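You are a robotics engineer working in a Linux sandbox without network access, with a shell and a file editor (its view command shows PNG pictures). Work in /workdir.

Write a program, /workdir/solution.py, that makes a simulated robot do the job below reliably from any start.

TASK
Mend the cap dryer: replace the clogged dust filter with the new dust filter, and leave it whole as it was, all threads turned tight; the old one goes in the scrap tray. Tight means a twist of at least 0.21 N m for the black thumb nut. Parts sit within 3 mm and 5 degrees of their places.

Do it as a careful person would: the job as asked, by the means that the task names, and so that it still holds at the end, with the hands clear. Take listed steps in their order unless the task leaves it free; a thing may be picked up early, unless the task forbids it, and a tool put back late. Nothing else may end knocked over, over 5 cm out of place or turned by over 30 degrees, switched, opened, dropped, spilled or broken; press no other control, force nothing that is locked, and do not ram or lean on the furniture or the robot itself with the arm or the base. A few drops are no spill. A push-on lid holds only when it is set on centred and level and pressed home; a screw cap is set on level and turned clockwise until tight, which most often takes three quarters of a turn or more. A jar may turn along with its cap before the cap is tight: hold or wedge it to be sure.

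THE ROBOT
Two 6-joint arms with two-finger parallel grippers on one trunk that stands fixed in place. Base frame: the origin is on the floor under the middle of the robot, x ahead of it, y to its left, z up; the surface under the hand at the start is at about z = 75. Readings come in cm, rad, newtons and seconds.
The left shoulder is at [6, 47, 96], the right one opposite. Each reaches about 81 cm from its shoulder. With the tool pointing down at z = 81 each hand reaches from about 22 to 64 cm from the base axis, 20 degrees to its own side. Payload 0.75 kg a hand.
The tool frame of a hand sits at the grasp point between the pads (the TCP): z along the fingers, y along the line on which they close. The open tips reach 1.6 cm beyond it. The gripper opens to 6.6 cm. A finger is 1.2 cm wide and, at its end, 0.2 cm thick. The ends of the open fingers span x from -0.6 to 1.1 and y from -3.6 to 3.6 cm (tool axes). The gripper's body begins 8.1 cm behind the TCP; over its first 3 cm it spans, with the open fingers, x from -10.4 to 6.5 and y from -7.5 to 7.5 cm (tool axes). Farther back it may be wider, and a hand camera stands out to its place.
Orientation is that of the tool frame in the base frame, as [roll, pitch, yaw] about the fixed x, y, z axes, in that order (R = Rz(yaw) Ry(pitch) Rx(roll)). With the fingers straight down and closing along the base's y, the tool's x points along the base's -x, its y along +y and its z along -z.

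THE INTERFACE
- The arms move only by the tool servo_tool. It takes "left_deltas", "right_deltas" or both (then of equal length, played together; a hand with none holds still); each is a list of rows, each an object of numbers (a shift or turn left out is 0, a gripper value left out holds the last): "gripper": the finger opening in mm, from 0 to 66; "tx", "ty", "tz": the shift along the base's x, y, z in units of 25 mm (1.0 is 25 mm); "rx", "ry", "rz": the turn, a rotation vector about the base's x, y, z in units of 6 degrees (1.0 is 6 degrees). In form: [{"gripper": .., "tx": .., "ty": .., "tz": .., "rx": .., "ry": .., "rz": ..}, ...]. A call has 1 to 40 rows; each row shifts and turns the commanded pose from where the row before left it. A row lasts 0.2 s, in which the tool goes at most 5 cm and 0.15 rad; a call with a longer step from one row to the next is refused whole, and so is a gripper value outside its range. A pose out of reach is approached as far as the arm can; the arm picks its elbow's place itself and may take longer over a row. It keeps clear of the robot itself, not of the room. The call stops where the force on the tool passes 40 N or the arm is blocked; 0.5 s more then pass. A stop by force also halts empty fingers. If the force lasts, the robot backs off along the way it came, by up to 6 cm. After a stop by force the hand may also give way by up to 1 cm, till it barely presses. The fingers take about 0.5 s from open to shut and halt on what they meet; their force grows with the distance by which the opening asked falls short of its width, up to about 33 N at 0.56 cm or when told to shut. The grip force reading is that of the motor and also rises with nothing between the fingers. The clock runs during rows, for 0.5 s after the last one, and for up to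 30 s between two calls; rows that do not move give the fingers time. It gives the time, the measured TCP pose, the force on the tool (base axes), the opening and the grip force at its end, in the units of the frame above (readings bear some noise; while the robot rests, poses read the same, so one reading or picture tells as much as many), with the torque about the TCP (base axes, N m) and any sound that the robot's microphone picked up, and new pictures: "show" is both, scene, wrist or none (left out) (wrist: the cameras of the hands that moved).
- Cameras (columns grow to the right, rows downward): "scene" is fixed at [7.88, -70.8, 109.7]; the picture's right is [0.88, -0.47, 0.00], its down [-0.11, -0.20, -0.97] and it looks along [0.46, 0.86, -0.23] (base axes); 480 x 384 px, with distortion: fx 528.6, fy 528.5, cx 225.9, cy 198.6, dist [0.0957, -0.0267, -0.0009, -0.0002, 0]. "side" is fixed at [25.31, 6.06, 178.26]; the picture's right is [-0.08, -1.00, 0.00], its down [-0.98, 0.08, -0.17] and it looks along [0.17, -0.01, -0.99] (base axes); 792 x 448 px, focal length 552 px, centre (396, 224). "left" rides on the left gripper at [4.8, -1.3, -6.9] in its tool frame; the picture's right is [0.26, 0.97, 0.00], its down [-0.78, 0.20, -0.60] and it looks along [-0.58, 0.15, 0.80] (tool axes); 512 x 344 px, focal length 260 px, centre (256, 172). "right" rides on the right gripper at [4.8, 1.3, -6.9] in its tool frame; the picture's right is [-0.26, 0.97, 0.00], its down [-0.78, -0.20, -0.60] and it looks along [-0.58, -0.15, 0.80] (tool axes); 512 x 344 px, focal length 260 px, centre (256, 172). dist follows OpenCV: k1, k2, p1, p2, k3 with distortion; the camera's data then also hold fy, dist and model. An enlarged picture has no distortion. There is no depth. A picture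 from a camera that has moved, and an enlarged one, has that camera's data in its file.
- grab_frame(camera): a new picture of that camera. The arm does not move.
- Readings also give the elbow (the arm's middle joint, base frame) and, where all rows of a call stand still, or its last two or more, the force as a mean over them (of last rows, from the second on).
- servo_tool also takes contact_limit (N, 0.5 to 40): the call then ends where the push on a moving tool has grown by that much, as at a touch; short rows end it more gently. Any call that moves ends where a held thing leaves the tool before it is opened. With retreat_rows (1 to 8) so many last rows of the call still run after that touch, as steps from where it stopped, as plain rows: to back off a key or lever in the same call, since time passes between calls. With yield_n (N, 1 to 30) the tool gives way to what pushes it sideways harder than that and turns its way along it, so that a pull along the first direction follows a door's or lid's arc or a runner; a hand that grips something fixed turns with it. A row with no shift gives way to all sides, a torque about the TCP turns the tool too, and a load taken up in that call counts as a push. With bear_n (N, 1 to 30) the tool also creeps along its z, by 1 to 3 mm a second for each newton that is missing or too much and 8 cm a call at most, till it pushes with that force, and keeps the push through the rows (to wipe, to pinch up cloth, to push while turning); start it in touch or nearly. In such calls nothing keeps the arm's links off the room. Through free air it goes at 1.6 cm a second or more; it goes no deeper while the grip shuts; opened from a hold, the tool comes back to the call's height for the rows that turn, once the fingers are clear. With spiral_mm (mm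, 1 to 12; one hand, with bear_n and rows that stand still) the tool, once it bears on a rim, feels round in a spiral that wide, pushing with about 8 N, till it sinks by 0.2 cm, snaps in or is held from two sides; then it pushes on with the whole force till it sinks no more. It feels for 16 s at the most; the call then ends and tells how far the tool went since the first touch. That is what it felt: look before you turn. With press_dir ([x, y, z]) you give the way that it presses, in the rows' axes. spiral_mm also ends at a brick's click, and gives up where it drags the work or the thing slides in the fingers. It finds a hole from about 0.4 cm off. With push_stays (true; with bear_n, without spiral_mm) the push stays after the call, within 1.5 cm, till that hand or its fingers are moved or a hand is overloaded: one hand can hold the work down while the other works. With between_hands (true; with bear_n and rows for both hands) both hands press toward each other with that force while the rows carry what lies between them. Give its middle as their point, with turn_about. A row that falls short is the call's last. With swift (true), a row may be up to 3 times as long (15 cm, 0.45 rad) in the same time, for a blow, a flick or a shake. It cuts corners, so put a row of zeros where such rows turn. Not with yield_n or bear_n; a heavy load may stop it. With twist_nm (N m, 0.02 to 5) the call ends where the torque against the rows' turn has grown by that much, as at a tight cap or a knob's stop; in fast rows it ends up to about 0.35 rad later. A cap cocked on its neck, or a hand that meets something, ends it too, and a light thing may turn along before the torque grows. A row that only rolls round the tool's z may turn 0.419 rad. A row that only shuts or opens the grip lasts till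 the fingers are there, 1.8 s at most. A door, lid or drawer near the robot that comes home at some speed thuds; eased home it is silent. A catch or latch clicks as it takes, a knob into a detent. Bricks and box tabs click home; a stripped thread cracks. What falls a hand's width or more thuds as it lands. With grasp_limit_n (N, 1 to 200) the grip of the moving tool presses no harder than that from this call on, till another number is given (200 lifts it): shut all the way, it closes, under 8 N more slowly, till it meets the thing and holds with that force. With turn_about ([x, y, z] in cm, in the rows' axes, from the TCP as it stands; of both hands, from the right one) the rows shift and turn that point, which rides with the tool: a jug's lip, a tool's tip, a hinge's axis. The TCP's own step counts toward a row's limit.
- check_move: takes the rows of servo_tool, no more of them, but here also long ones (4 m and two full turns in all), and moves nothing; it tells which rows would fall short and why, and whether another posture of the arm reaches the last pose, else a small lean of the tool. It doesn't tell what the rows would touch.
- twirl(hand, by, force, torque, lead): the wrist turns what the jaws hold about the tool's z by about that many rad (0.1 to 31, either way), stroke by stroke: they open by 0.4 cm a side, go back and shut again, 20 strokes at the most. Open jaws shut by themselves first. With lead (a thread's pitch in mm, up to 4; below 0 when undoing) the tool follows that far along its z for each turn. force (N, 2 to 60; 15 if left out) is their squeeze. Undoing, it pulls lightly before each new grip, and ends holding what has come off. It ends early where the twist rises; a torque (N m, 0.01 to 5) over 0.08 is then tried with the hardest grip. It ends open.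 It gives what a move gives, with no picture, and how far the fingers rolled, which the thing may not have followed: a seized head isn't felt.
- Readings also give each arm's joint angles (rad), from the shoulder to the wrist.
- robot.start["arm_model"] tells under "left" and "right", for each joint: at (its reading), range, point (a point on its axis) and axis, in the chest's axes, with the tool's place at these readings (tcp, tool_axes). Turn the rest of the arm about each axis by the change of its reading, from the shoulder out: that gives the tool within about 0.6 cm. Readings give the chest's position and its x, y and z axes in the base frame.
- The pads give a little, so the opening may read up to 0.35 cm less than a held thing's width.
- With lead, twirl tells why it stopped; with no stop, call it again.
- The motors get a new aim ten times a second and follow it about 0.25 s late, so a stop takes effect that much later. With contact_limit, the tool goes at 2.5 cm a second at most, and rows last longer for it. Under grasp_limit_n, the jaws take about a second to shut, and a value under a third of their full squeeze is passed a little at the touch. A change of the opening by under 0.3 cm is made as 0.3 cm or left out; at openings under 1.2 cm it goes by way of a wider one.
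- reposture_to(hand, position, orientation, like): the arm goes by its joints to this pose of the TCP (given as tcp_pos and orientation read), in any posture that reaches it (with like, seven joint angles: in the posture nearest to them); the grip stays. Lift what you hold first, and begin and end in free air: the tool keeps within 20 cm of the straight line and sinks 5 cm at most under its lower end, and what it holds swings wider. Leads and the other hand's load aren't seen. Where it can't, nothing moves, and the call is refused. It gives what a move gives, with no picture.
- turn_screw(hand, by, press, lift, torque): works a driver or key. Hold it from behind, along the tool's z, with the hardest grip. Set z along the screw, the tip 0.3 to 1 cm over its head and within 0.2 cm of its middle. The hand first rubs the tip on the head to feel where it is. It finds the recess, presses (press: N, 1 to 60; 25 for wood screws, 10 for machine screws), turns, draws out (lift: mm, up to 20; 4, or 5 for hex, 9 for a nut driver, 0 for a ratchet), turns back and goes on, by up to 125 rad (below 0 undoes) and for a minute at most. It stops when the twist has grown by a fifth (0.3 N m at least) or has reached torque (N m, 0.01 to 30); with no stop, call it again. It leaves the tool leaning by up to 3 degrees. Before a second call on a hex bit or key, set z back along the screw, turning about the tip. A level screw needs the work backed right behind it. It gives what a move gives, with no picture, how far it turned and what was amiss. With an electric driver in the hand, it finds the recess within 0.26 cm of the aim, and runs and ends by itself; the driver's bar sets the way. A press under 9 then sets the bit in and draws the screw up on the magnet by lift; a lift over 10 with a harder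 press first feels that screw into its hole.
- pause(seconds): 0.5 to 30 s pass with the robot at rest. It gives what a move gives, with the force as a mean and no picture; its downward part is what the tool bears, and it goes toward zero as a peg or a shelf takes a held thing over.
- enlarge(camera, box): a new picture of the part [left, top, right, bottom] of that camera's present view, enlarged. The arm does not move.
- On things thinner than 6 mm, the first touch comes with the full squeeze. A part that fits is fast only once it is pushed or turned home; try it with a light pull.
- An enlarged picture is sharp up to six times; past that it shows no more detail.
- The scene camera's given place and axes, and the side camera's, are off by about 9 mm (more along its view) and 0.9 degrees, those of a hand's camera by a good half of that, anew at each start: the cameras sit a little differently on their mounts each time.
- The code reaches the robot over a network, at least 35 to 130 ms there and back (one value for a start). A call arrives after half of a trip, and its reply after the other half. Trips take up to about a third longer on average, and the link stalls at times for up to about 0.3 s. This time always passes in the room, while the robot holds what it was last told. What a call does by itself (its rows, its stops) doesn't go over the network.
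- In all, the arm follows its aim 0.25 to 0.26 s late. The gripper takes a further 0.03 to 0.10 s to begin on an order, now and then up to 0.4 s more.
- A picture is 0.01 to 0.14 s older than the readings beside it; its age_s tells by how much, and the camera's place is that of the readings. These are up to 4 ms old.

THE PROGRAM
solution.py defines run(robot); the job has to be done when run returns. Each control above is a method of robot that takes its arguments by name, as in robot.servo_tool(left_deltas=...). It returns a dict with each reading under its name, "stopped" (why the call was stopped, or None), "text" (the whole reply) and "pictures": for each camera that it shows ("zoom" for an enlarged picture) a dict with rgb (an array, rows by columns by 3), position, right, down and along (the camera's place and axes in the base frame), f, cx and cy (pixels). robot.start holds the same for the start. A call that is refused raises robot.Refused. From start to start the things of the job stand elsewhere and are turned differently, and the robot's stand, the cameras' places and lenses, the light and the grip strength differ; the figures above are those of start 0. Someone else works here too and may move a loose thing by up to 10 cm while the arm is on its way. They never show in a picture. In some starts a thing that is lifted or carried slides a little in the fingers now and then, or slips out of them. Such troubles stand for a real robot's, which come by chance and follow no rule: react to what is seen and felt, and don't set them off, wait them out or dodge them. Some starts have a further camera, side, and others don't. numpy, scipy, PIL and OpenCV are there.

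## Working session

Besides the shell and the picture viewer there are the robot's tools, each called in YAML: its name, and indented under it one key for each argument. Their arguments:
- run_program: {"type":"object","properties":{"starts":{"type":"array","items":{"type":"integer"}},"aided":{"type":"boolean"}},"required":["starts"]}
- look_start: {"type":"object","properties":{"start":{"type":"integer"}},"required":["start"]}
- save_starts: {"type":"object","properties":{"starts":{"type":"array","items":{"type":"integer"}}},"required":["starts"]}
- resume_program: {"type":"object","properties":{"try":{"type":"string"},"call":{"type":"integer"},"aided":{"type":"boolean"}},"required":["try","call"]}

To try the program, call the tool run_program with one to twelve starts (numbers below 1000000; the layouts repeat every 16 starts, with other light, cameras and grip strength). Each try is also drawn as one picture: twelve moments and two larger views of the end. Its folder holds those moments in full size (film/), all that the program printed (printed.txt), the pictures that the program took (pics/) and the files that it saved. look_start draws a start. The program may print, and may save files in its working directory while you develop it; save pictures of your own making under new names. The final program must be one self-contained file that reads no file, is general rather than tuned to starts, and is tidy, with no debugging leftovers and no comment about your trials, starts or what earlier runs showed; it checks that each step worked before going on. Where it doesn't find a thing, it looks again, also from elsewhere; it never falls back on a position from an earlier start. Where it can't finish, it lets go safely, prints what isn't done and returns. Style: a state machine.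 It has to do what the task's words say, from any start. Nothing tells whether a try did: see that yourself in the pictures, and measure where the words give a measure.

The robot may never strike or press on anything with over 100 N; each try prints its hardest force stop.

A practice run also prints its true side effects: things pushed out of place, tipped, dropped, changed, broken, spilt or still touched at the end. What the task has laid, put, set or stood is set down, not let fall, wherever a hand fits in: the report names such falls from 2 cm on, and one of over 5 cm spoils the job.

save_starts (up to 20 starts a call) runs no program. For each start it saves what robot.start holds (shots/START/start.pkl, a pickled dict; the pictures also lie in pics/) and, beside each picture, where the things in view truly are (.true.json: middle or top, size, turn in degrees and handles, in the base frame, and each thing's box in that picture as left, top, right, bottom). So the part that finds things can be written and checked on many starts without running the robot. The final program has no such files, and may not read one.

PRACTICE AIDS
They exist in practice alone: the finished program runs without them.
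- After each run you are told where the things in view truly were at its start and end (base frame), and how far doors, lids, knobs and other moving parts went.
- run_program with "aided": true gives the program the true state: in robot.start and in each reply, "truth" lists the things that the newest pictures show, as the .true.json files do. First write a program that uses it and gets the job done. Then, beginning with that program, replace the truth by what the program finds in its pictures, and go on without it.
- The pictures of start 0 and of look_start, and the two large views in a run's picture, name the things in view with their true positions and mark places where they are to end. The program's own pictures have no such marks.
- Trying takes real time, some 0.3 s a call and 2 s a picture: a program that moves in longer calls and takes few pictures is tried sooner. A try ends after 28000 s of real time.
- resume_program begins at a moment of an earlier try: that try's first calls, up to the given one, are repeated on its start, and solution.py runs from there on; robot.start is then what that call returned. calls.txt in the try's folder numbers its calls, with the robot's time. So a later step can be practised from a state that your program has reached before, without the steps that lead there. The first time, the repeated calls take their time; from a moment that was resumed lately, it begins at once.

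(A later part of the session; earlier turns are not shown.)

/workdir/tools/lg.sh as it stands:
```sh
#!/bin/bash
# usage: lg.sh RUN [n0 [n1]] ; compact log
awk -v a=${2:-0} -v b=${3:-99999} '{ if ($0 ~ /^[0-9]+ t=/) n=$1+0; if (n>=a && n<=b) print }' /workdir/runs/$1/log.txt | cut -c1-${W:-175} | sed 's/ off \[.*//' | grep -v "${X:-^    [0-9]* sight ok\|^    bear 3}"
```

```bash
cd /workdir && cat src/i_plan.py
```

```text
# ---------------------------------------------------------------- planning

LEANS = np.radians(np.arange(-35, 36, 5))
LEAN_COSTS = 4 * LEANS ** 2 + 15 * np.maximum(LEANS - 0.15, 0) ** 2   # the camera sees badly from low down
STROKE_HEIGHT = 1.0   # of the pads above a nut's foot
NUT_GAPE = 3.8
CROWDED = 9.0         # the cost of having to make room
SWEEP = 0.8           # of one stroke; it turns the eight-sided nut on by one side


def skin_of(part):
    return np.vstack([solid.skin() for solid in part.hull])


class Planner:
    """Chooses postures, grasps, places and routes by their cost; what can't be done costs infinitely much."""

    def __init__(self, bench, arms):
        self.bench, self.arms = bench, arms

    def arm_room(self, arm, q, **leaving_out):
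        """The least distance of the gripper's body, wrist and forearm from anything, for each posture."""
        _, elbow, wrist, tool = arm.chain.frames(q)
        limbs = np.concatenate([apply(wrist, np.outer((0, 3, 6), UP)),
                                apply(elbow, np.outer((0, 7, 14, 20, 25), UP))], axis=-2)
        return np.minimum(self.bench.room_at(apply(tool, arm.body), **leaving_out).min(axis=-1),
                          self.bench.room_at(limbs, **leaving_out).min(axis=-1) - 4.0)

    def pose_cost(self, arm, tools, opening, **leaving_out):
        """The cost of standing at each of the tool poses."""
        q = arm.chain.solve(tools)
        cost = arm.chain.strain(q)
        open_to = np.isfinite(cost)
        if open_to.any():
            body = self.arm_room(arm, q[open_to], **leaving_out)
            fingers = self.bench.room_at(apply(tools[open_to], finger_points(opening)), **leaving_out).min(axis=-1)
            cost[open_to] += np.where((body > 0.45) & (fingers > 0.12), 2 * np.maximum(1.5 - body, 0) ** 2, np.inf)
        return cost

    def place_cost(self, arm, part, poses, holds, site):
        """The cost of lifting the part from poses, or lowering it to them; holds are its poses in the tool frame."""
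        tools = poses @ inv(holds)
        lift = self.bench.lift_from(part, poses.reshape(-1, 4, 4)[0], site)
        return np.maximum(*(self.pose_cost(arm, shift(z=z) @ tools, part.gape, but=part, tray=site is not Site.TRAY)
                            for z in (0.0, lift)))

    def blur(self, arm, part, tool, hold):
        """How badly a picture from this pose would show the held part's place over the dryer."""
        camera, held = arm.camera_at(tool, part.width), Placed(part.solids, tool @ hold)
        solids, others = self.bench.dryer_model(but=part)
        bars = [Placed(part.hull, held.T)] + [other for other in others if other.solids is not part.solids]
        prior = spread_of(0.4, 0.4, 0.2, 0.01, 0.01, 0.04)
        dryer = camera.expected_spread(Placed(solids, self.bench.dryer), prior, bars)
        own = camera.expected_spread(held, prior)
        return tuple(math.sqrt(s[0, 0] + s[1, 1] + (0 if part.round and s is own else STUD_X ** 2 * s[5, 5]))
                     for s in (dryer, own))

    def with_sight(self, arm, part, cost, poses, holds):
        """The costs with that of the view added, for the cheapest of the ways to hold the part over its seat."""
        poses, holds = (np.broadcast_to(T, cost.shape + (4, 4)).reshape(-1, 4, 4) for T in (poses, holds))
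        total, lift = np.full(cost.size, np.inf), shift(z=part.clear - part.seat[2, 3])
        for k in np.argsort(cost, axis=None)[:120]:
            if cost.flat[k] < total.min() + (0 if part.round else 3):
                dryer, own = self.blur(arm, part, lift @ poses[k] @ inv(holds[k]), holds[k])
                total[k] = cost.flat[k] + min(4 * dryer, 1.0) + 10 * own
        return total.reshape(cost.shape)

    def grasps(self, arm, part, site):
        """The ways for the arm to take the part to the site, as (cost, hold), the cheapest first."""
        holds = inv(shift(z=part.grip) @ pointing_down(HEADINGS[:, None], LEANS) @ shift(*-PADS))
        here = self.bench.pose_of(part)
        fits = Placed(part.hull, np.eye(4)).distance(apply(inv(holds), arm.body)).min(axis=-1) > 0.5
        cost = np.where(fits, LEAN_COSTS, np.inf) + self.place_cost(arm, part, here, holds, part.site)
        if site is not Site.BOARD:
            there = self.place_cost(arm, part, self.goal(part, site), holds, site)
            cost = cost + np.minimum(there, there.min(axis=0) + (np.min(part.yaw_cost) if site is Site.DRYER else 0))
        if not part.round:
            cost = self.with_sight(arm, part, cost, self.goal(part, Site.DRYER), holds)
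        cost, holds = cost.ravel(), holds.reshape(-1, 4, 4)
        return [(cost[k], holds[k]) for k in np.argsort(cost)[:12] if np.isfinite(cost[k])]

    def goal(self, part, site):
        return self.bench.dryer @ part.seat if site is Site.DRYER else self.bench.tray @ shift(z=TRAY_FLOOR)

    def places(self, part, site, taker):
        """The poses that the part may take at the site, with their costs."""
        if site is Site.BOARD:
            return self.free_spots(part, taker)
        turned = part.yaw_cost if site is Site.DRYER else 0.0
        return self.goal(part, site) @ spin("z", HEADINGS), np.where(HEADINGS == 0, 0.0, turned)

    def placing(self, arm, part, hold, site, poses, cost):
        """The cost and the pose of the best of these places for the held part."""
        poses = shift(z=max(0.0, 0.2 - apply(inv(hold), finger_points(part.gape))[:, 2].min())) @ poses
        rough = cost + arm.chain.strain(arm.chain.solve(poses @ inv(hold)))
        likely = np.argsort(rough)[:400]
        poses, cost = poses[likely], cost[likely] + self.place_cost(arm, part, poses[likely], hold, site)
        if site is Site.DRYER:
            cost = self.with_sight(arm, part, cost, poses, hold)
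        return cost.min(), poses[cost.argmin()]

    def reach_costs(self, arm, part, spots):
        """How awkward it is for the arm to take the part from each spot."""
        away, leans = arm.chain.shoulder - spots[:, :3, 3], LEANS[LEANS >= 0]
        tools = shift(z=part.grip + 3) @ spots[:, None] @ pointing_down(np.arctan2(away[:, 1:2], away[:, :1]), leans)
        return (arm.chain.strain(arm.chain.solve(tools @ shift(*-PADS))) + 4 * leans ** 2).min(axis=1)

    def spot_costs(self, part, spots, but):
        """For each spot and heading, how tight a place it is for the part."""
        bench, skin, middles = self.bench, skin_of(part), spots[:, :3, 3] + 0.4 * UP

        def room_at(points):
            return np.minimum.reduce([thing.distance(points) for thing in bench.obstacles(but)]
                                     + [bench.surroundings(points) + 0.5])

        radius, cost = part.hull[0].radius, np.full((len(spots), len(HEADINGS)), np.inf)
        margin = bench.margin_at(middles) - 0.55 * radius
        free = (room_at(middles) > max(radius + 1.2, 4.0)) & (margin > 1.0)
        poses = spots[free, None] @ spin("z", HEADINGS[:1 if part.round else None])
        room = room_at(apply(poses, skin[skin[:, 2] == skin[:, 2].min()] * (1, 1, 0) + 0.4 * UP)).min(axis=-1)
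        cost[free] = np.where(room > 1.2, 0.12 * np.maximum(4.0 - room, 0) ** 2, np.inf)
        extra = 0.1 * np.maximum(3.5 - margin, 0) ** 2 + 0.01 * np.linalg.norm(middles - bench.dryer[:3, 3], axis=-1)
        if part is bench.hood:   # it would be in the gripper's way
            for T in (bench.dryer, bench.tray, bench.pose_of(bench.fresh)):
                extra += 0.03 * np.maximum(16 - np.linalg.norm(spots[:, :2, 3] - T[:2, 3], axis=-1), 0) ** 2
        return cost + extra[:, None]

    def crowding(self, part, spots):
        """For each spot of the part, the least cost found for then parking the parts that are still to come off."""
        bench, waiting = self.bench, []
        for later in [bench.hood, bench.clogged, bench.guard, bench.charcoal, *bench.nuts]:
            if later is part or later.site is not Site.DRYER or bench.fresh.site is Site.DRYER:
                continue
            arms = self.takers(later, Site.DRYER)
            reach = np.min([self.reach_costs(arm, later, spots) for arm in arms[:1] or self.arms], axis=0)
            if later is bench.clogged:   # it needs a spot only if it has to change hands
                scrappers = self.takers(later, Site.TRAY)
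                if not scrappers or set(arms) & set(scrappers):
                    continue
                reach += self.reach_costs(scrappers[0], later, spots)
            waiting.append((later.bulk, reach + self.spot_costs(later, spots, part).min(axis=1)))
        apart = np.linalg.norm(spots[:, None, :2, 3] - spots[:, :2, 3], axis=-1)
        best, dice = np.full(len(spots), np.inf), np.random.default_rng(0)
        for _ in range(24):
            room, total = apart - part.bulk, np.zeros(len(spots))
            for bulk, cost in waiting:
                usable = np.flatnonzero(np.isfinite(cost))
                if len(usable):
                    offers = np.where(room[:, usable] > bulk, cost[usable], CROWDED)
                    pick = (offers + spots[usable, :2, 3] @ dice.normal(0, 0.06, 2)).argmin(axis=1)
                    total += offers[np.arange(len(spots)), pick]
                    room = np.minimum(room, apart[usable[pick]] - bulk)
                else:
                    total += CROWDED
            best = np.minimum(best, total)
        return best

    def free_spots(self, part, taker):
        """Poses on the board where the part may wait till the taker fetches it, with their costs."""
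        x, y = grid(span(-15, 15, 1.5), span(-30, 30, 1.5)).T
        spots = shift(*apply(self.bench.board, np.c_[x, y, 0 * x]).T[:2], BOARD_TOP)
        crowding = self.crowding(part, spots)
        if part is self.bench.cage and not part.shifted:   # where it is in the way, the other arm can move it on
            handed_on = np.max([self.reach_costs(arm, part, spots) for arm in self.arms], axis=0)
            crowding = np.minimum(crowding, handed_on + CROWDED)
        cost = self.spot_costs(part, spots, part) + (self.reach_costs(taker, part, spots) + crowding)[:, None]
        return (spots[:, None] @ spin("z", HEADINGS)).reshape(-1, 4, 4), cost.ravel()

    def transfer(self, part, site, busy):
        """The cost, arm, hold, site and taker of the part's next move; by way of the board if need be."""
        for target, taker in [(site, None)] + [(Site.BOARD, taker) for taker in self.takers(part, site)]:
            best = (np.inf,)
            for arm in sorted(self.arms, key=lambda arm: arm is not busy):
                grasps = self.grasps(arm, part, target)
                places = self.places(part, target, taker or arm) if grasps else None
                for cost, hold in grasps:
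                    cost += 0.5 * (arm is not busy)
                    if cost + places[1].min() + 0.5 < best[0]:
                        cost += self.placing(arm, part, hold, target, *places)[0]
                        best = (cost, arm, hold) if cost < best[0] else best
            if np.isfinite(best[0]):
                return (*best, target, taker or best[1])
        return np.inf, None, None, None, None

    def takers(self, part, site):
        """The arms that could put the part at the site, the handiest first."""
        if site is Site.BOARD:
            return []
        holds = inv(shift(z=part.grip) @ pointing_down(HEADINGS[:, None], LEANS) @ shift(*-PADS))
        tools = shift(z=np.array([0.0, self.bench.lift_from(part, self.goal(part, site), site)]))[:, None, None]
        tools = tools @ self.goal(part, site) @ inv(holds)
        costs = {arm: (arm.chain.strain(arm.chain.solve(tools)).max(axis=0) + LEAN_COSTS).min() for arm in self.arms}
        return sorted((arm for arm in self.arms if np.isfinite(costs[arm])), key=costs.get)

    def strokes(self, nut, busy):
        """The arm for turning the nut, and its tool's pose in the nut's frame at mid-stroke."""
        rolls, leans = around(64), np.radians([0, 4, 8, 11, 14, 17, 20, 23])
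        half = round(SWEEP / 2 / rolls[1])
        axes = shift(z=STROKE_HEIGHT) @ pointing_down(around(16)[:, None], leans)
        tools = axes[:, :, None] @ spin("z", rolls) @ shift(-0.6 * PADS[0], 0.0, -PADS[2])
        down, best = shift(z=-nut.rise) @ self.bench.pose_of(nut) @ tools, (np.inf,)
        for arm in self.arms:
            cost = self.pose_cost(arm, down, NUT_GAPE, but=nut)
            cost = np.maximum(cost, arm.chain.strain(arm.chain.solve(shift(z=1.0) @ down)))
            cost += 30 * tools[..., 2, 1] ** 2 + 25 * leans[:, None] ** 2 + 0.5 * (arm is not busy)
            above = np.maximum(*(self.pose_cost(arm, shift(z=z) @ down[:, :, ::2], NUT_GAPE, but=nut)
                                 for z in (1.5, 3.0))).repeat(2, axis=-1)
            total = np.max([np.roll(cost, k, axis=-1) for k in range(-half, half + 1)], axis=0) + 0.3 * above
            if total.min() < best[0]:
                best = (total.min(), arm, tools.reshape(-1, 4, 4)[total.argmin()])
        if not np.isfinite(best[0]):
            raise Trouble("no arm can turn the %s" % nut.name)
        return best[1:]

    def peek(self, arm, part, hold, seat):
        """A pose near the seat from which the dryer shows well beside the held part."""
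        over = shift(z=part.clear - part.seat[2, 3]) @ seat @ inv(hold)
        moves = [(0.0, 0.0, 0.0)] + [(r * math.cos(a), r * math.sin(a), z) for a in around(8)
                                     for r, z in ((3.5, 1.0), (7.0, 1.0), (11.0, 1.0))]
        tools = shift(*np.transpose(moves)) @ over
        cost = self.pose_cost(arm, tools, part.width) + 0.04 * np.linalg.norm(moves, axis=1)
        cost[1:][self.bench.room_at(apply(tools[1:] @ hold, skin_of(part))).min(axis=-1) < 1.4] = np.inf
        for k in np.flatnonzero(np.isfinite(cost)):
            cost[k] += 10 * self.blur(arm, part, tools[k], hold)[0]
        return tools[cost.argmin()]

    def viewpoint(self, arm, point, height, used=()):
        """A pose from which the camera looks down on the point from that height, unlike the poses used so far."""
        tools = pointing_down(HEADINGS[:, None], LEANS).reshape(-1, 4, 4)
        rays = tools[:, :3, :3] @ arm.camera_at(np.eye(4), WIDE_OPEN).rays((256, 135))
        eyes = point + rays * (height / np.minimum(rays[:, 2:], -0.2))
        tools[:, :3, 3] = eyes - tools[:, :3, :3] @ arm.mount[:3, 3]
        cost = self.pose_cost(arm, tools, WIDE_OPEN) + 8 * (1 + unit(rays)[:, 2])
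        cost += 0.15 * np.abs(arm.chain.solve(tools) - arm.posture)[:, 5]
        cost[self.bench.room_at(apply(tools, PADS)) < 4.0] = np.inf
        for T in used:
            cost += 2 * np.exp(-wrap(yaw_of(tools) - yaw_of(T)) ** 2)
        if not np.isfinite(cost.min()):
            raise Trouble("the %s hand can't get a view" % arm.name)
        return tools[cost.argmin()]

    def raised(self, arm, T, z):
        """Poses within reach with the pads at that height: one that leans further than T, one drawn inwards."""
        chain, T = arm.chain, shift(z=z - apply(T, PADS)[2]) @ T
        inward = unit((chain.shoulder - T[:3, 3]) * (1, 1, 0))
        steps, turn = np.arange(25)[:, None], np.cross(UP, inward)
        leaning = np.array([nudged(T, np.r_[0, 0, 0, 0.03 * k * turn]) for k in steps])
        drawn = shift(*(0.7 * steps * inward).T) @ T
        return [poses[(chain.strain(chain.solve(poses)) + 0.1 * steps[:, 0]).argmin()] for poses in (leaning, drawn)]

    def above(self, arm, T, rise, opening):
        """The tool so far above T, or as near to that as the arm can stand."""
        tools = np.array([shift(z=rise) @ T] + self.raised(arm, T, apply(T, PADS)[2] + rise))
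        return tools[(self.pose_cost(arm, tools, opening) + (0.0, 0.7, 1.5)).argmin()]

    def route(self, arm, goal, opening, part=None, hold=None):
        """Tool poses that lead to the goal well clear of everything, no higher than need be."""
        points = finger_points(opening)
        if part:
            points = np.vstack([points, apply(hold, skin_of(part))])
        start = arm.T
        low, high = sorted(apply(T, PADS)[2] for T in (start, goal))
        ways = [[goal]]
        for z in [low, high] + list(np.arange(high + 2, max(high + 5, BOARD_TOP + 36), 2.0)):
            for A, B in zip(self.raised(arm, start, max(z, apply(start, PADS)[2])),
                            self.raised(arm, goal, max(z, apply(goal, PADS)[2]))):
                ways.append([T for T, end in ((A, start), (B, goal)) if norm(twist_between(T, end)) > 0.3] + [goal])
        best = (np.inf,)
        for way in ways:
            q = arm.chain.solve(np.array([start] + way))
            tools = np.concatenate([arm.chain.path(a, b, 1.0) for a, b in zip(q, q[1:])])
            q = arm.chain.solve(tools)
            room = np.minimum(self.arm_room(arm, q), self.bench.room_at(apply(tools, points)).min(axis=-1))
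            strain = np.minimum(arm.chain.strain(q), 30)
            length = np.linalg.norm(np.diff(tools[:, :3, 3], axis=0), axis=1).sum()
            cost = 0.04 * length + 0.2 * len(way) + 0.3 * (np.maximum(2.5 - room, 0) ** 2).sum() + 0.02 * strain.sum()
            if room.min() > min(0.5, room[0] - 0.2, room[-1] - 0.2) and cost < best[0]:
                best = (cost, way)
        if not np.isfinite(best[0]):
            raise Trouble("the %s hand finds no clear way" % arm.name)
        return best[1]
```

```bash
cd /workdir && nproc && free -g | head -2 && W=150 X='sight ok\|^    bear 3\|inspect_hold\|steer\|pressed\|find_loose\|APPROACH\|GRASP\| LIFT\|CARRY\| PLAN\|SET_DOWN\|RELEASE' tools/lg.sh 039_start74 | head -150
```

```text
2
               total        used        free      shared  buff/cache   available
Mem:               3           0           3           0           0           3
0 t=0 real=0 SURVEY dome cage 
    mount 0.98 [-0.41  0.67  0.38] [ 0.2  0.  -0.3]
    15 find_dryer 0.62/196 [ 0.26 -0.15  0.49] [ 1.  -0.4  2. ] at [41.84  0.07 76.29] tilt 2.5 1.1s
    15 find_dryer 0.27/88 [0.32 0.04 0.15] [ 0.3 -0.8  4.4] at [41.08 -1.37 75.95] tilt 7.8 1.0s
    15 find_dryer 0.34/104 [-0.96 -1.23  0.69] [-1.4  0.7  0.7] at [43.48 -0.19 76.49] tilt 7.6 0.9s
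    mount 0.96 [-0.2  -0.37  0.23] [ 0.  -0.1 -0.3]
28 t=50 real=61 CHOOSE dome cage [([43.3, 1.7, 93.1], -44.0, 0), ([43.3, 1.7, 81.5], -44.0, 0)]
60 t=113 real=130 CHOOSE dome cage [([32.7, -14.1, 79.7], -74.0, 0), ([43.3, 1.7, 81.5], -44.0, 0)]
60 t=113 real=130 CHOOSE first thumb nut [([37.3, 7.4, 82.5], -44.0, 0), ([49.2, -3.9, 82.5], -44.0, 0), ([43.3, 1.7, 81.5], -44.0, 0)]
60 t=113 real=130 UNSCREW first thumb nut 
    strokes right lean 11
    wind [-0.4  3.  40.   0. ]  out 0.19 rise 0.00 nut-axis [ 0.27  0.06 -0.14] [0.18 0.26 0.24] droop 0.08 t 150 [49.0, -4.1, 82.5] 13.0 
    wind [-0.8]  out 0.69 rise 0.06 nut-axis [-0.05 -0.23  0.03] [-0.05 -0.23  0.03] droop 0.38 t 170 [48.8, -4.5, 82.6] -179.0 
    wind [-0.8]  out 1.19 rise 0.12 nut-axis [-0.08 -0.28  0.69] [-0.33 -0.22 -0.02] droop 0.38 t 188 [48.7, -4.6, 82.6] -12.0 
    wind [-0.8]  out 1.69 rise 0.19 nut-axis [-0.17 -0.48  0.08] [-0.17 -0.48  0.08] droop 0.60 t 207 [48.5, -5.0, 82.6] 136.0 
    wind [-0.8]  out 2.19 rise 0.22 nut-axis [-0.25 -0.33  0.65] [-0.23 -0.14 -0.03] droop 0.37 t 225 [48.4, -5.0, 82.7] -124.0 
    wind [-0.8]  out 2.69 rise 0.26 nut-axis [-0.46 -0.16 -0.43] [-0.28 -0.36 -0.44] droop 0.15 t 242 [48.4, -5.1, 82.7] 38.0 
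    wind [-0.8]  out 3.19 rise 0.26 nut-axis [-0.06 -0.38 -0.38] [-0.1  -0.26  0.04] droop 0.24 t 259 [48.2, -5.3, 82.8] -148.0 
    wind [-0.8]  out 3.69 rise 0.28 nut-axis [-0.33 -0.29  0.35] [-0.34 -0.31 -0.31] droop 0.33 t 276 [48.2, -5.4, 82.8] -105.0 
    wind [-0.8]  out 4.19 rise 0.30 nut-axis [-0.35 -0.62  0.18] [-0.12 -0.27  0.01] droop 0.08 t 292 [48.2, -5.4, 82.8] 69.0 
    wind [-0.8]  out 4.69 rise 0.26 nut-axis [-0.11 -0.22 -0.4 ] [-0.15 -0.18  0.15] droop 0.17 t 309 [48.2, -5.5, 82.8] 118.0 
    wind [-0.8]  out 5.19 rise 0.25 nut-axis [-0.25 -0.44  0.21] [-0.25 -0.44  0.21] droop 0.26 t 323 [48.1, -5.6, 82.9] -101.0 
    wind [-0.8]  out 5.69 rise 0.29 nut-axis [-0.2  -0.39  0.29] [-0.21 -0.27  0.07] droop 0.26 t 339 [48.1, -5.6, 82.9] 78.0 
    wind [-0.8]  out 6.19 rise 0.33 nut-axis [-0.06 -0.08  0.07] [-0.06 -0.08  0.07] droop 0.25 t 354 [48.0, -5.7, 83.0] -140.0 
    wind [-0.8]  out 6.69 rise 0.37 nut-axis [-0.2  -0.44  0.06] [-0.2  -0.44  0.06] droop 0.41 t 368 [47.9, -5.8, 83.0] 33.0 
140 t=368 real=372 DRAW_OFF first thumb nut 
    wind [-0.8  1. ] {'play': 0.3, 'keep_hold': True} out 6.81 rise 0.40 nut-axis [-0.05 -0.18  0.35] [-0.04 -0.09 -0.23] droop 0.41 t 378 [47.9, -5.8
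146 t=378 real=378 RECOVER first thumb nut !!!!!! the fingers missed the first thumb nut
148 t=380 real=379 SEARCH first thumb nut 
    151 <genexpr> 0.76/42 [-0.03  0.01  0.09] [ 0.2  0.  -0. ] at [48.32 -5.63 82.43] tilt 0.2 0.3s
    151 <genexpr> 0.59/34 [ 0.27 -0.05 -0.3 ] [-0.3  0.  -0. ] at [48.62 -5.69 83.54] tilt 0.3 0.3s
151 t=384 real=393 CHOOSE first thumb nut [([37.6, 6.9, 82.5], -51.0, 0), ([47.9, -5.8, 83.0], 33.0, 0), ([42.8, 0.6, 81.5], -51.0, 0)]
151 t=384 real=393 UNSCREW first thumb nut 
    strokes right lean 8
160 t=410 real=414 DRAW_OFF first thumb nut 
    wind [-0.8  1. ] {'play': 0.3, 'keep_hold': True} out 6.94 rise 0.40 nut-axis [ 0.27 -0.02  0.  ] [ 0.27 -0.02  0.  ] droop 0.20 t 420 [47.7, -6.0
    171 hangs True rise 0.77 ['0.80/59 d=0.78', '0.73/55 d=0.82', '0.73/55 d=0.82'] Fz -7.4
173 t=429 real=437 DRAW_OFF first thumb nut 
    wind [-0.8  1. ] {'play': 0.3, 'keep_hold': True} out 7.06 rise 0.44 nut-axis [ 0.52 -0.26  0.26] [ 0.04 -0.14  0.2 ] droop 0.20 t 438 [47.5, -6.2
    184 hangs True rise 0.69 ['0.87/71 d=0.72', '0.87/71 d=0.73', '0.88/72 d=0.73'] Fz -6.5
186 t=447 real=460 DRAW_OFF first thumb nut 
    wind [-0.8  1. ] {'play': 0.3, 'keep_hold': True} out 7.19 rise 0.51 nut-axis [-0.15 -0.23 -1.04] [-0.04 -0.15  0.24] droop 0.20 t 456 [47.3, -6.5
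    197 hangs True rise 0.99 ['0.64/48 d=1.07', '0.86/63 d=1.09', '0.69/50 d=1.11'] Fz -8.2
199 t=466 real=484 DRAW_OFF first thumb nut 
    wind [-0.8  1. ] {'play': 0.3, 'keep_hold': True} out 7.31 rise 0.51 nut-axis [ 0.46 -0.38  0.31] [ 0.01 -0.12  0.12] droop 0.20 t 474 [47.3, -6.5
    210 hangs True rise 0.74 ['0.81/62 d=0.84', '0.81/62 d=0.85', '0.70/54 d=0.87'] Fz -10.0
212 t=484 real=506 DRAW_OFF first thumb nut 
    wind [-0.8  1. ] {'play': 0.3, 'keep_hold': True} out 7.44 rise 0.49 nut-axis [ 0.5  -0.43 -0.26] [-0.07 -0.16  0.24] droop 0.20 t 492 [47.3, -6.6
    223 hangs True rise 0.69 ['0.81/63 d=0.77', '0.82/65 d=0.78', '0.82/65 d=0.78'] Fz -11.9
225 t=500 real=528 DRAW_OFF first thumb nut 
    wind [-0.8  1. ] {'play': 0.3, 'keep_hold': True} out 7.56 rise 0.54 nut-axis [ 0.14 -0.34 -0.52] [-0.11  0.04  0.23] droop 0.20 t 509 [47.1, -6.9
    235 hangs True rise 0.90 ['0.71/55 d=1.01', '0.74/58 d=1.04', '0.69/56 d=1.06'] Fz -7.1
237 t=516 real=546 DRAW_OFF first thumb nut 
    wind [-0.8  1. ] {'play': 0.3, 'keep_hold': True} out 7.69 rise 0.55 nut-axis [ 0.37 -0.43 -0.38] [ 0.06 -0.19  0.31] droop 0.20 t 525 [47.0, -7.0
    247 hangs False rise 1.18 ['0.80/65 d=0.13', '0.65/53 d=0.17', '0.58/49 d=0.27'] Fz -3.9
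    251 hangs False rise 1.97 ['0.81/66 d=0.13', '0.61/51 d=0.21', '0.53/31 d=0.72'] Fz -5.2
269 t=568 real=601 CHOOSE first thumb nut [([37.8, 6.5, 82.5], -55.0, 0), ([30.5, -1.6, 76.5], -143.0, 0), ([42.4, -0.2, 81.5], -55.0, 0)]
269 t=568 real=601 CHOOSE second thumb nut [([37.8, 6.5, 82.5], -55.0, 0), ([30.5, -1.6, 76.5], -143.0, 0), ([42.4, -0.2, 81.5], -55.0, 0)]
269 t=568 real=601 UNSCREW second thumb nut 
    strokes left lean 11
    wind [-0.4  3.  40.   0. ]  out 0.19 rise 0.00 nut-axis [ 0.23 -0.   -0.18] [0.15 0.02 0.08] droop 0.21 t 616 [37.8, 6.6, 82.5] 5.0 
    wind [-0.8]  out 0.69 rise 0.02 nut-axis [ 0.17 -0.04  0.09] [ 0.17 -0.04  0.09] droop 0.09 t 636 [37.7, 6.6, 82.6] 166.0 
    wind [-0.8]  out 1.19 rise 0.06 nut-axis [ 0.01 -0.11 -0.17] [ 0.01 -0.11 -0.17] droop -0.06 t 652 [37.7, 6.6, 82.6] -15.0 
    wind [-0.8]  out 1.69 rise 0.11 nut-axis [ 0.  -0.3 -0.2] [-0.02 -0.15  0.03] droop 0.00 t 668 [37.7, 6.6, 82.7] 165.0 
    wind [-0.8]  out 2.19 rise 0.15 nut-axis [ 0.06 -0.01  0.19] [ 0.06 -0.01  0.19] droop -0.13 t 684 [37.7, 6.6, 82.7] -16.0 
    wind [-0.8]  out 2.69 rise 0.17 nut-axis [-0.3  -0.21 -0.2 ] [0.16 0.13 0.37] droop -0.01 t 702 [37.7, 6.6, 82.8] 167.0 
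    wind [-0.8]  out 3.19 rise 0.21 nut-axis [ 0.1  -0.22  0.31] [ 0.02 -0.11 -0.05] droop -0.04 t 720 [37.7, 6.6, 82.8] -14.0 
    wind [-0.8]  out 3.69 rise 0.26 nut-axis [-0.14  0.03  0.03] [-0.14  0.03  0.03] droop -0.08 t 735 [37.7, 6.6, 82.9] 165.0 
    wind [-0.8]  out 4.19 rise 0.33 nut-axis [-0.08 -0.32  0.02] [-0.08 -0.32  0.02] droop -0.07 t 750 [37.7, 6.6, 82.9] -15.0 
    wind [-0.8]  out 4.69 rise 0.37 nut-axis [-0.1  -0.17  0.09] [-0.1  -0.17  0.09] droop 0.02 t 765 [37.7, 6.6, 83.0] 166.0 
    wind [-0.8]  out 5.19 rise 0.43 nut-axis [-0.06  0.03  0.26] [-0.06  0.03  0.26] droop 0.13 t 780 [37.7, 6.6, 83.0] -13.0 
    wind [-0.8]  out 5.69 rise 0.47 nut-axis [ 0.07 -0.    0.28] [ 0.07 -0.    0.28] droop 0.04 t 796 [37.7, 6.6, 83.1] 167.0 
327 t=796 real=805 DRAW_OFF second thumb nut 
    wind [-0.8  1. ] {'play': 0.3, 'keep_hold': True} out 5.81 rise 0.51 nut-axis [-0.1  -0.23 -0.11] [-0.1  -0.23 -0.11] droop 0.04 t 802 [37.7, 6.6,
    335 hangs True rise 0.45 ['0.90/56 d=0.40', '0.81/51 d=0.51', '0.84/54 d=0.50'] Fz -11.6
337 t=810 real=827 DRAW_OFF second thumb nut 
    wind [-0.8  1. ] {'play': 0.3, 'keep_hold': True} out 5.94 rise 0.55 nut-axis [-0.08 -0.24  0.14] [-0.08 -0.24  0.14] droop 0.04 t 816 [37.6, 6.8,
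    345 hangs True rise 0.57 ['0.85/51 d=0.50', '0.86/51 d=0.53', '0.86/51 d=0.63'] Fz -11.2
347 t=825 real=848 DRAW_OFF second thumb nut 
    wind [-0.8  1. ] {'play': 0.3, 'keep_hold': True} out 6.06 rise 0.60 nut-axis [ 0.08 -0.04  0.62] [-0.03  0.    0.18] droop 0.04 t 834 [37.3, 7.1,
    358 hangs True rise 0.57 ['0.84/47 d=0.67', '0.84/46 d=0.71', '0.85/47 d=0.73'] Fz -11.9
360 t=843 real=874 DRAW_OFF second thumb nut 
    wind [-0.8  1. ] {'play': 0.3, 'keep_hold': True} out 6.19 rise 0.51 nut-axis [-0.55  0.41  0.23] [-0.17 -0.23 -0.02] droop 0.04 t 851 [36.9, 7.0,
    371 hangs False rise 1.31 ['0.87/58 d=0.18', '0.91/60 d=0.14', '0.58/41 d=0.49'] Fz -5.4
    374 hangs False rise 2.33 ['0.78/60 d=0.19', '0.56/45 d=0.14', '0.41/27 d=2.14'] Fz -6.8
390 t=883 real=916 CHOOSE second thumb nut [([40.4, 17.6, 76.5], 11.0, 0), ([30.5, -1.6, 76.5], -143.0, 0), ([41.7, 0.4, 81.5], -54.0, 0)]
390 t=883 real=916 CHOOSE air hood [([41.8, 0.3, 88.0], -54.0, 0), ([41.7, 0.4, 81.5], -54.0, 0)]
422 t=941 real=969 CHOOSE air hood [([50.5, 13.7, 82.5], -61.0, 0), ([41.7, 0.4, 81.5], -54.0, 0)]
422 t=941 real=969 CHOOSE filter guard [([41.8, 0.3, 86.6], -55.0, 0), ([41.7, 0.4, 81.5], -54.0, 0)]
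453 t=986 real=1008 CHOOSE filter guard [([51.5, 28.8, 77.1], -59.0, 7), ([41.7, 0.4, 81.5], -54.0, 0)]
453 t=986 real=1008 CHOOSE charcoal filter [([41.7, 0.3, 84.8], -54.0, 0), ([41.7, 0.4, 81.5], -54.0, 0)]
488 t=1037 real=1053 CHOOSE charcoal filter [([33.1, 15.1, 76.8], 75.0, 0), ([41.7, 0.4, 81.5], -54.0, 0)]
488 t=1037 real=1053 CHOOSE clogged dust filter [([41.7, 0.3, 82.5], -54.0, 0), ([41.7, 0.4, 81.5], -54.0, 0)]
524 t=1095 real=1097 CHOOSE clogged dust filter [([54.4, -18.9, 77.4], -77.0, 0), ([41.7, 0.4, 81.5], -54.0, 0)]
524 t=1095 real=1097 CHOOSE new dust filter [([37.1, 26.7, 77.0], -113.0, 0), ([41.7, 0.4, 81.5], -54.0, 0)]
545 t=1137 real=1124 SEAT new dust filter 
    571 <genexpr> 0.91/170 [ 0.05 -0.03  0.01] [ 0.2 -0.2 -0. ] at [41.7   0.64 81.52] tilt 0.3 0.4s
571 t=1171 real=1165 CHOOSE new dust filter [([41.8, 0.3, 82.5], 15.0, 0), ([41.7, 0.3, 81.5], -54.0, 0)]
571 t=1171 real=1165 CHOOSE charcoal filter [([33.1, 15.1, 76.8], 75.0, 0), ([41.7, 0.3, 81.5], -54.0, 0)]
593 t=1208 real=1191 SEAT charcoal filter 
    613 <genexpr> 0.93/182 [ 0.02  0.01 -0.01] [ 0.1 -0.2 -0. ] at [41.67  0.7  84.  ] tilt 0.2 0.6s
613 t=1233 real=1216 CHOOSE charcoal filter [([41.7, 0.3, 84.8], -53.0, 0), ([41.7, 0.3, 81.5], -54.0, 0)]
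613 t=1233 real=1216 CHOOSE filter guard [([51.5, 28.8, 77.1], -59.0, 7), ([41.7, 0.3, 81.5], -54.0, 0)]
635 t=1270 real=1242 SEAT filter guard 
    657 <genexpr> 0.82/163 [ 0.07 -0.07 -0.06] [-0.   0.3 -0. ] at [41.71  0.63 85.95] tilt 0.3 0.6s
657 t=1296 real=1264 CHOOSE filter guard [([41.8, 0.3, 86.6], -52.0, 0), ([41.7, 0.3, 81.5], -54.0, 0)]
657 t=1296 real=1264 CHOOSE air hood [([54.2, 20.9, 82.5], -54.0, 0), ([41.7, 0.3, 81.5], -54.0, 0)]
660 t=1305 real=1271 RECOVER air hood !!!!!! the air hood isn't where it was
662 t=1310 real=1272 SEARCH air hood 
668 t=1335 real=1305 CHOOSE air hood [([54.2, 20.9, 82.5], -54.0, 0), ([41.7, 0.3, 81.5], -54.0, 0)]
690 t=1379 real=1332 SEAT air hood 
    714 <genexpr> 0.79/133 [ 0.04 -0.07 -0.09] [-0.1 -0.1  0.5] at [41.65  0.65 81.42] tilt 0.1 0.5s
714 t=1408 real=1360 CHOOSE air hood [([41.8, 0.3, 88.0], -54.0, 0), ([41.7, 0.3, 81.5], -54.0, 0)]
714 t=1408 real=1360 CHOOSE second thumb nut [([40.4, 17.5, 76.5], 11.0, 0), ([30.5, -1.6, 76.5], -143.0, 0), ([41.7, 0.3, 81.5], -54.0, 0)]
737 t=1447 real=1389 SEAT second thumb nut 
    bear 4.0 4 t: 1475.9
748 t=1478 real=1425 RECOVER second thumb nut !!!!!! the second thumb nut doesn't find its seat
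764 t=1505 real=1449 CHOOSE second thumb nut [([32.7, 13.1, 76.5], 55.0, 0), ([30.5, -1.6, 76.5], -143.0, 0), ([41.7, 0.3, 81.5], -54.0, 0)]
786 t=1539 real=1475 SEAT second thumb nut 
    ! call 797 stopped in row 8 (left hand): it sank and bears again, or is held from two sides; the commanded pose is now the measured one []
    bear 4.0 4 t: 1557.0
    802 <genexpr> 0.90/66 [-0.01  0.02 -0.07] [-0.3 -0.1  0. ] at [36.74  7.33 82.58] tilt 0.4 0.5s
802 t=1561 real=1499 CHOOSE second thumb nut [([36.9, 7.0, 83.1], -149.0, 0), ([30.5, -1.6, 76.5], -143.0, 0), ([41.7, 0.4, 81.5], -54.0, 0)]
802 t=1561 real=1499 SCREW second thumb nut 
    strokes left lean 8
    wind [0.8 1. ] {'play': 0.0} out 6.08 rise 0.62 nut-axis [0.29 0.03 0.22] [ 0.06  0.   -0.02] droop 0.09 t 1601 [36.9, 7.0, 83.1] 166.0 
    wind [0.8] {'play': 0.0} out 5.58 rise 0.59 nut-axis [-0.02  0.07 -0.19] [ 0.13 -0.02  0.01] droop 0.02 t 1619 [36.8, 7.1, 83.0] -14.0 
    wind [0.8] {'play': 0.4} out 5.08 rise 0.51 nut-axis [-0.15  0.04 -0.2 ] [-0.04 -0.22  0.01] droop 0.06 t 1637 [36.8, 7.0, 83.0] 166.0 
    wind [0.8] {'play': 0.4} out 4.58 rise 0.47 nut-axis [ 0.03 -0.19  0.05] [ 0.03 -0.19  0.05] droop 0.14 t 1653 [36.8, 7.0, 82.9] -12.0 
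    wind [0.8] {'play': 0.4} out 4.08 rise 0.46 nut-axis [0.08 0.01 0.18] [0.08 0.01 0.18] droop 0.20 t 1668 [36.8, 7.0, 82.9] 169.0 
    wind [0.8] {'play': 0.4} out 3.58 rise 0.40 nut-axis [0.04 0.01 0.06] [0.04 0.01 0.06] droop 0.07 t 1685 [36.8, 6.9, 82.8] -14.0 
    wind [0.8] {'play': 0.4} out 3.08 rise 0.33 nut-axis [-0.16 -0.11 -0.32] [ 0.04  0.02 -0.02] droop 0.02 t 1700 [36.8, 6.9, 82.8] 168.0 
    wind [0.8] {'play': 0.4} out 2.58 rise 0.31 nut-axis [-0.02 -0.12 -0.08] [-0.02 -0.12 -0.08] droop 0.00 t 1716 [36.8, 6.9, 82.7] -12.0 
    wind [0.8] {'play': 0.4} out 2.08 rise 0.27 nut-axis [ 0.09  0.03 -0.07] [ 0.09  0.03 -0.07] droop -0.03 t 1732 [36.8, 6.9, 82.7] 167.0 
    wind [0.8] {'play': 0.4} out 1.58 rise 0.22 nut-axis [-0.03 -0.04 -0.09] [-0.03 -0.04 -0.09] droop -0.07 t 1748 [36.8, 6.9, 82.6] -12.0 
    wind [0.8] {'play': 0.4} out 1.08 rise 0.16 nut-axis [-0.05  0.04 -0.14] [-0.05  0.04 -0.14] droop -0.14 t 1763 [36.7, 6.9, 82.6] 167.0 
    wind [0.8] {'play': 0.4} out 0.58 rise 0.13 nut-axis [-0.03 -0.   -0.16] [-0.03 -0.   -0.16] droop -0.13 t 1778 [36.7, 6.9, 82.5] -11.0 
    wind [0.8] {'play': 0.4} out 0.08 rise 0.08 nut-axis [0.12 0.05 0.02] [0.12 0.05 0.02] droop -0.12 t 1793 [36.7, 6.9, 82.5] -179.0 
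    ! call 864 stopped in row 30 (left hand): the held thing left the tool; the commanded pose is now the measured one []
    wind [0.8] {'play': 0.4} out 0.08 rise 0.03 nut-axis [-0.11 -0.16  0.  ] [-0.11 -0.16  0.  ] droop -0.12 t 1810 [35.4, 7.1, 82.5] -164.0 STOPPED
865 t=1810 real=1723 TIGHTEN second thumb nut 
    wrench () 0.30171951409389575
896 t=1844 real=1758 CHOOSE second thumb nut [([35.4, 7.1, 82.5], 174.0, 0), ([30.3, -1.5, 76.5], -142.0, 0), ([40.7, 0.8, 81.5], -50.0, 0)]
896 t=1844 real=1758 CHOOSE first thumb nut [([35.4, 7.1, 82.5], 174.0, 0), ([30.3, -1.5, 76.5], -142.0, 0), ([40.7, 0.8, 81.5], -50.0, 0)]
919 t=1890 real=1785 SEAT first thumb nut 
    ! call 930 stopped in row 8 (right hand): it sank and bears again, or is held from two sides; the commanded pose is now the measured one []
    bear 4.0 4 t: 1912.5
    935 <genexpr> 0.96/48 [-0.14  0.01  0.24] [-0.1 -0.2  0. ] at [46.06 -5.17 82.88] tilt 0.2 0.3s
935 t=1917 real=1811 CHOOSE first thumb nut [([35.4, 7.0, 82.5], 173.0, 0), ([45.8, -5.6, 83.1], -83.0, 0), ([40.6, 0.7, 81.5], -51.0, 0)]
935 t=1917 real=1811 SCREW first thumb nut 
```

```bash
cd /workdir && W=170 tools/lg.sh 039_start74 422 456; ls runs/039_start74/o04[4-5]*.jpg runs/039_start74/o06[1-2]*.jpg runs/039_start74/o07[3-5]*.jpg; W=170 tools/lg.sh 039_start74 735 765
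```

```text
422 t=941 real=969 CHOOSE air hood [([50.5, 13.7, 82.5], -61.0, 0), ([41.7, 0.4, 81.5], -54.0, 0)]
422 t=941 real=969 CHOOSE filter guard [([41.8, 0.3, 86.6], -55.0, 0), ([41.7, 0.4, 81.5], -54.0, 0)]
422 t=941 real=969 PLAN filter guard 
422 t=941 real=970 APPROACH filter guard left -> BOARD lean 10
429 t=954 real=980 GRASP filter guard 
437 t=963 real=986 LIFT filter guard 
    441 inspect_hold 0.80/165 [-0.02  0.05 -0.08] [-0.2 -0.9  0. ] at [42.14  0.68 88.7 ] tilt 0.9 0.5s
441 t=966 real=991 CARRY filter guard 
444 t=976 real=998 SET_DOWN filter guard 
    446 inspect_hold 0.71/147 [ 0.    0.   -0.01] [ 0.1 -0.1  0. ] at [51.12 29.31 78.57] tilt 0.4 0.5s
    pressed [ 0.17 -0.06 -0.03] [-0.1 -0.1  0.1] part in dryer [ 17.26 -24.7    0.36] F [-3.6  0.7  6.3] 2.4s
448 t=982 real=1004 RELEASE filter guard 
    453 find_loose 0.83/167 [0.02 0.03 0.53] [-3.8  4.9 -0. ] at [51.46 29.38 76.33] tilt 6.3 0.7s
453 t=986 real=1008 CHOOSE filter guard [([51.5, 28.8, 77.1], -59.0, 7), ([41.7, 0.4, 81.5], -54.0, 0)]
453 t=986 real=1008 CHOOSE charcoal filter [([41.7, 0.3, 84.8], -54.0, 0), ([41.7, 0.4, 81.5], -54.0, 0)]
453 t=986 real=1008 PLAN charcoal filter 
453 t=986 real=1009 APPROACH charcoal filter left -> BOARD lean 10
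runs/039_start74/o0441.jpg
runs/039_start74/o0446.jpg
runs/039_start74/o0453.jpg
runs/039_start74/o0458.jpg
runs/039_start74/o0613.jpg
runs/039_start74/o0618.jpg
runs/039_start74/o0621.jpg
runs/039_start74/o0625.jpg
runs/039_start74/o0734.jpg
runs/039_start74/o0739.jpg
runs/039_start74/o0743.jpg
runs/039_start74/o0751.jpg
runs/039_start74/o0756.jpg
737 t=1447 real=1389 SEAT second thumb nut 
    739 inspect_hold 0.91/67 [-0.02  0.   -0.  ] [ 0.2  0.6 -0. ] at [34.23  4.86 86.29] tilt 0.7 0.3s
    743 inspect_hold 0.89/67 [ 0.02  0.01 -0.  ] [ 0.1 -1.1  0.1] at [36.68  7.18 84.1 ] tilt 1.5 0.3s
    steer [ 0.09 -0.18 -0.31] [-0.1 -0.3  0.3] -> [-0.02  0.04 -0.44] [ 0.1  0.  -0. ] 2
    bear 4.0 4 t: 1475.9
    pressed [ 0.31 -0.13 -0.51] [-1.2 -0.3 -1.8] part in dryer [ 7.81 -0.13  7.13] F [-0.4 -4.4  6.9] 18.0s
    pressed [0.02 0.03 0.  ] [0.1 0.  0.5] part in dryer [ 7.83 -0.17  7.13] F [ 2.6 -6.8  5.7] 2.3s
748 t=1478 real=1425 RECOVER second thumb nut !!!!!! the second thumb nut doesn't find its seat
    751 inspect_hold 0.89/66 [-0.01  0.    0.01] [ 0.2  0.7 -0. ] at [37.5   7.98 84.48] tilt 1.2 0.3s
751 t=1481 real=1428 CARRY second thumb nut 
754 t=1494 real=1436 SET_DOWN second thumb nut 
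    756 inspect_hold 0.95/69 [ 0.02  0.01 -0.02] [-0.  -0.3 -0. ] at [32.7  14.12 78.33] tilt 0.2 0.4s
    pressed [ 0.14 -0.19 -0.41] [-0.4 -0.3 -0. ] part in dryer [15.57 -0.42 -0.09] F [-3.2  5.8  7.4] 4.5s
759 t=1501 real=1444 RELEASE second thumb nut 
    764 find_loose 0.95/72 [0.02 0.03 0.17] [ 0.5 -0.2  0. ] at [32.67 13.46 75.97] tilt 0.5 0.6s
764 t=1505 real=1449 CHOOSE second thumb nut [([32.7, 13.1, 76.5], 55.0, 0), ([30.5, -1.6, 76.5], -143.0, 0), ([41.7, 0.3, 81.5], -54.0, 0)]
764 t=1505 real=1449 PLAN second thumb nut 
764 t=1505 real=1451 APPROACH second thumb nut left -> DRYER lean 0
    767 find_loose 0.94/61 [0.02 0.   0.16] [ 0.7 -0.6  0. ] at [32.68 13.46 75.96] tilt 0.9 0.4s
    770 find_loose 0.96/74 [-0.03 -0.02  0.16] [ 0.3 -0.6  0. ] at [32.65 13.44 75.96] tilt 0.7 0.5s
```

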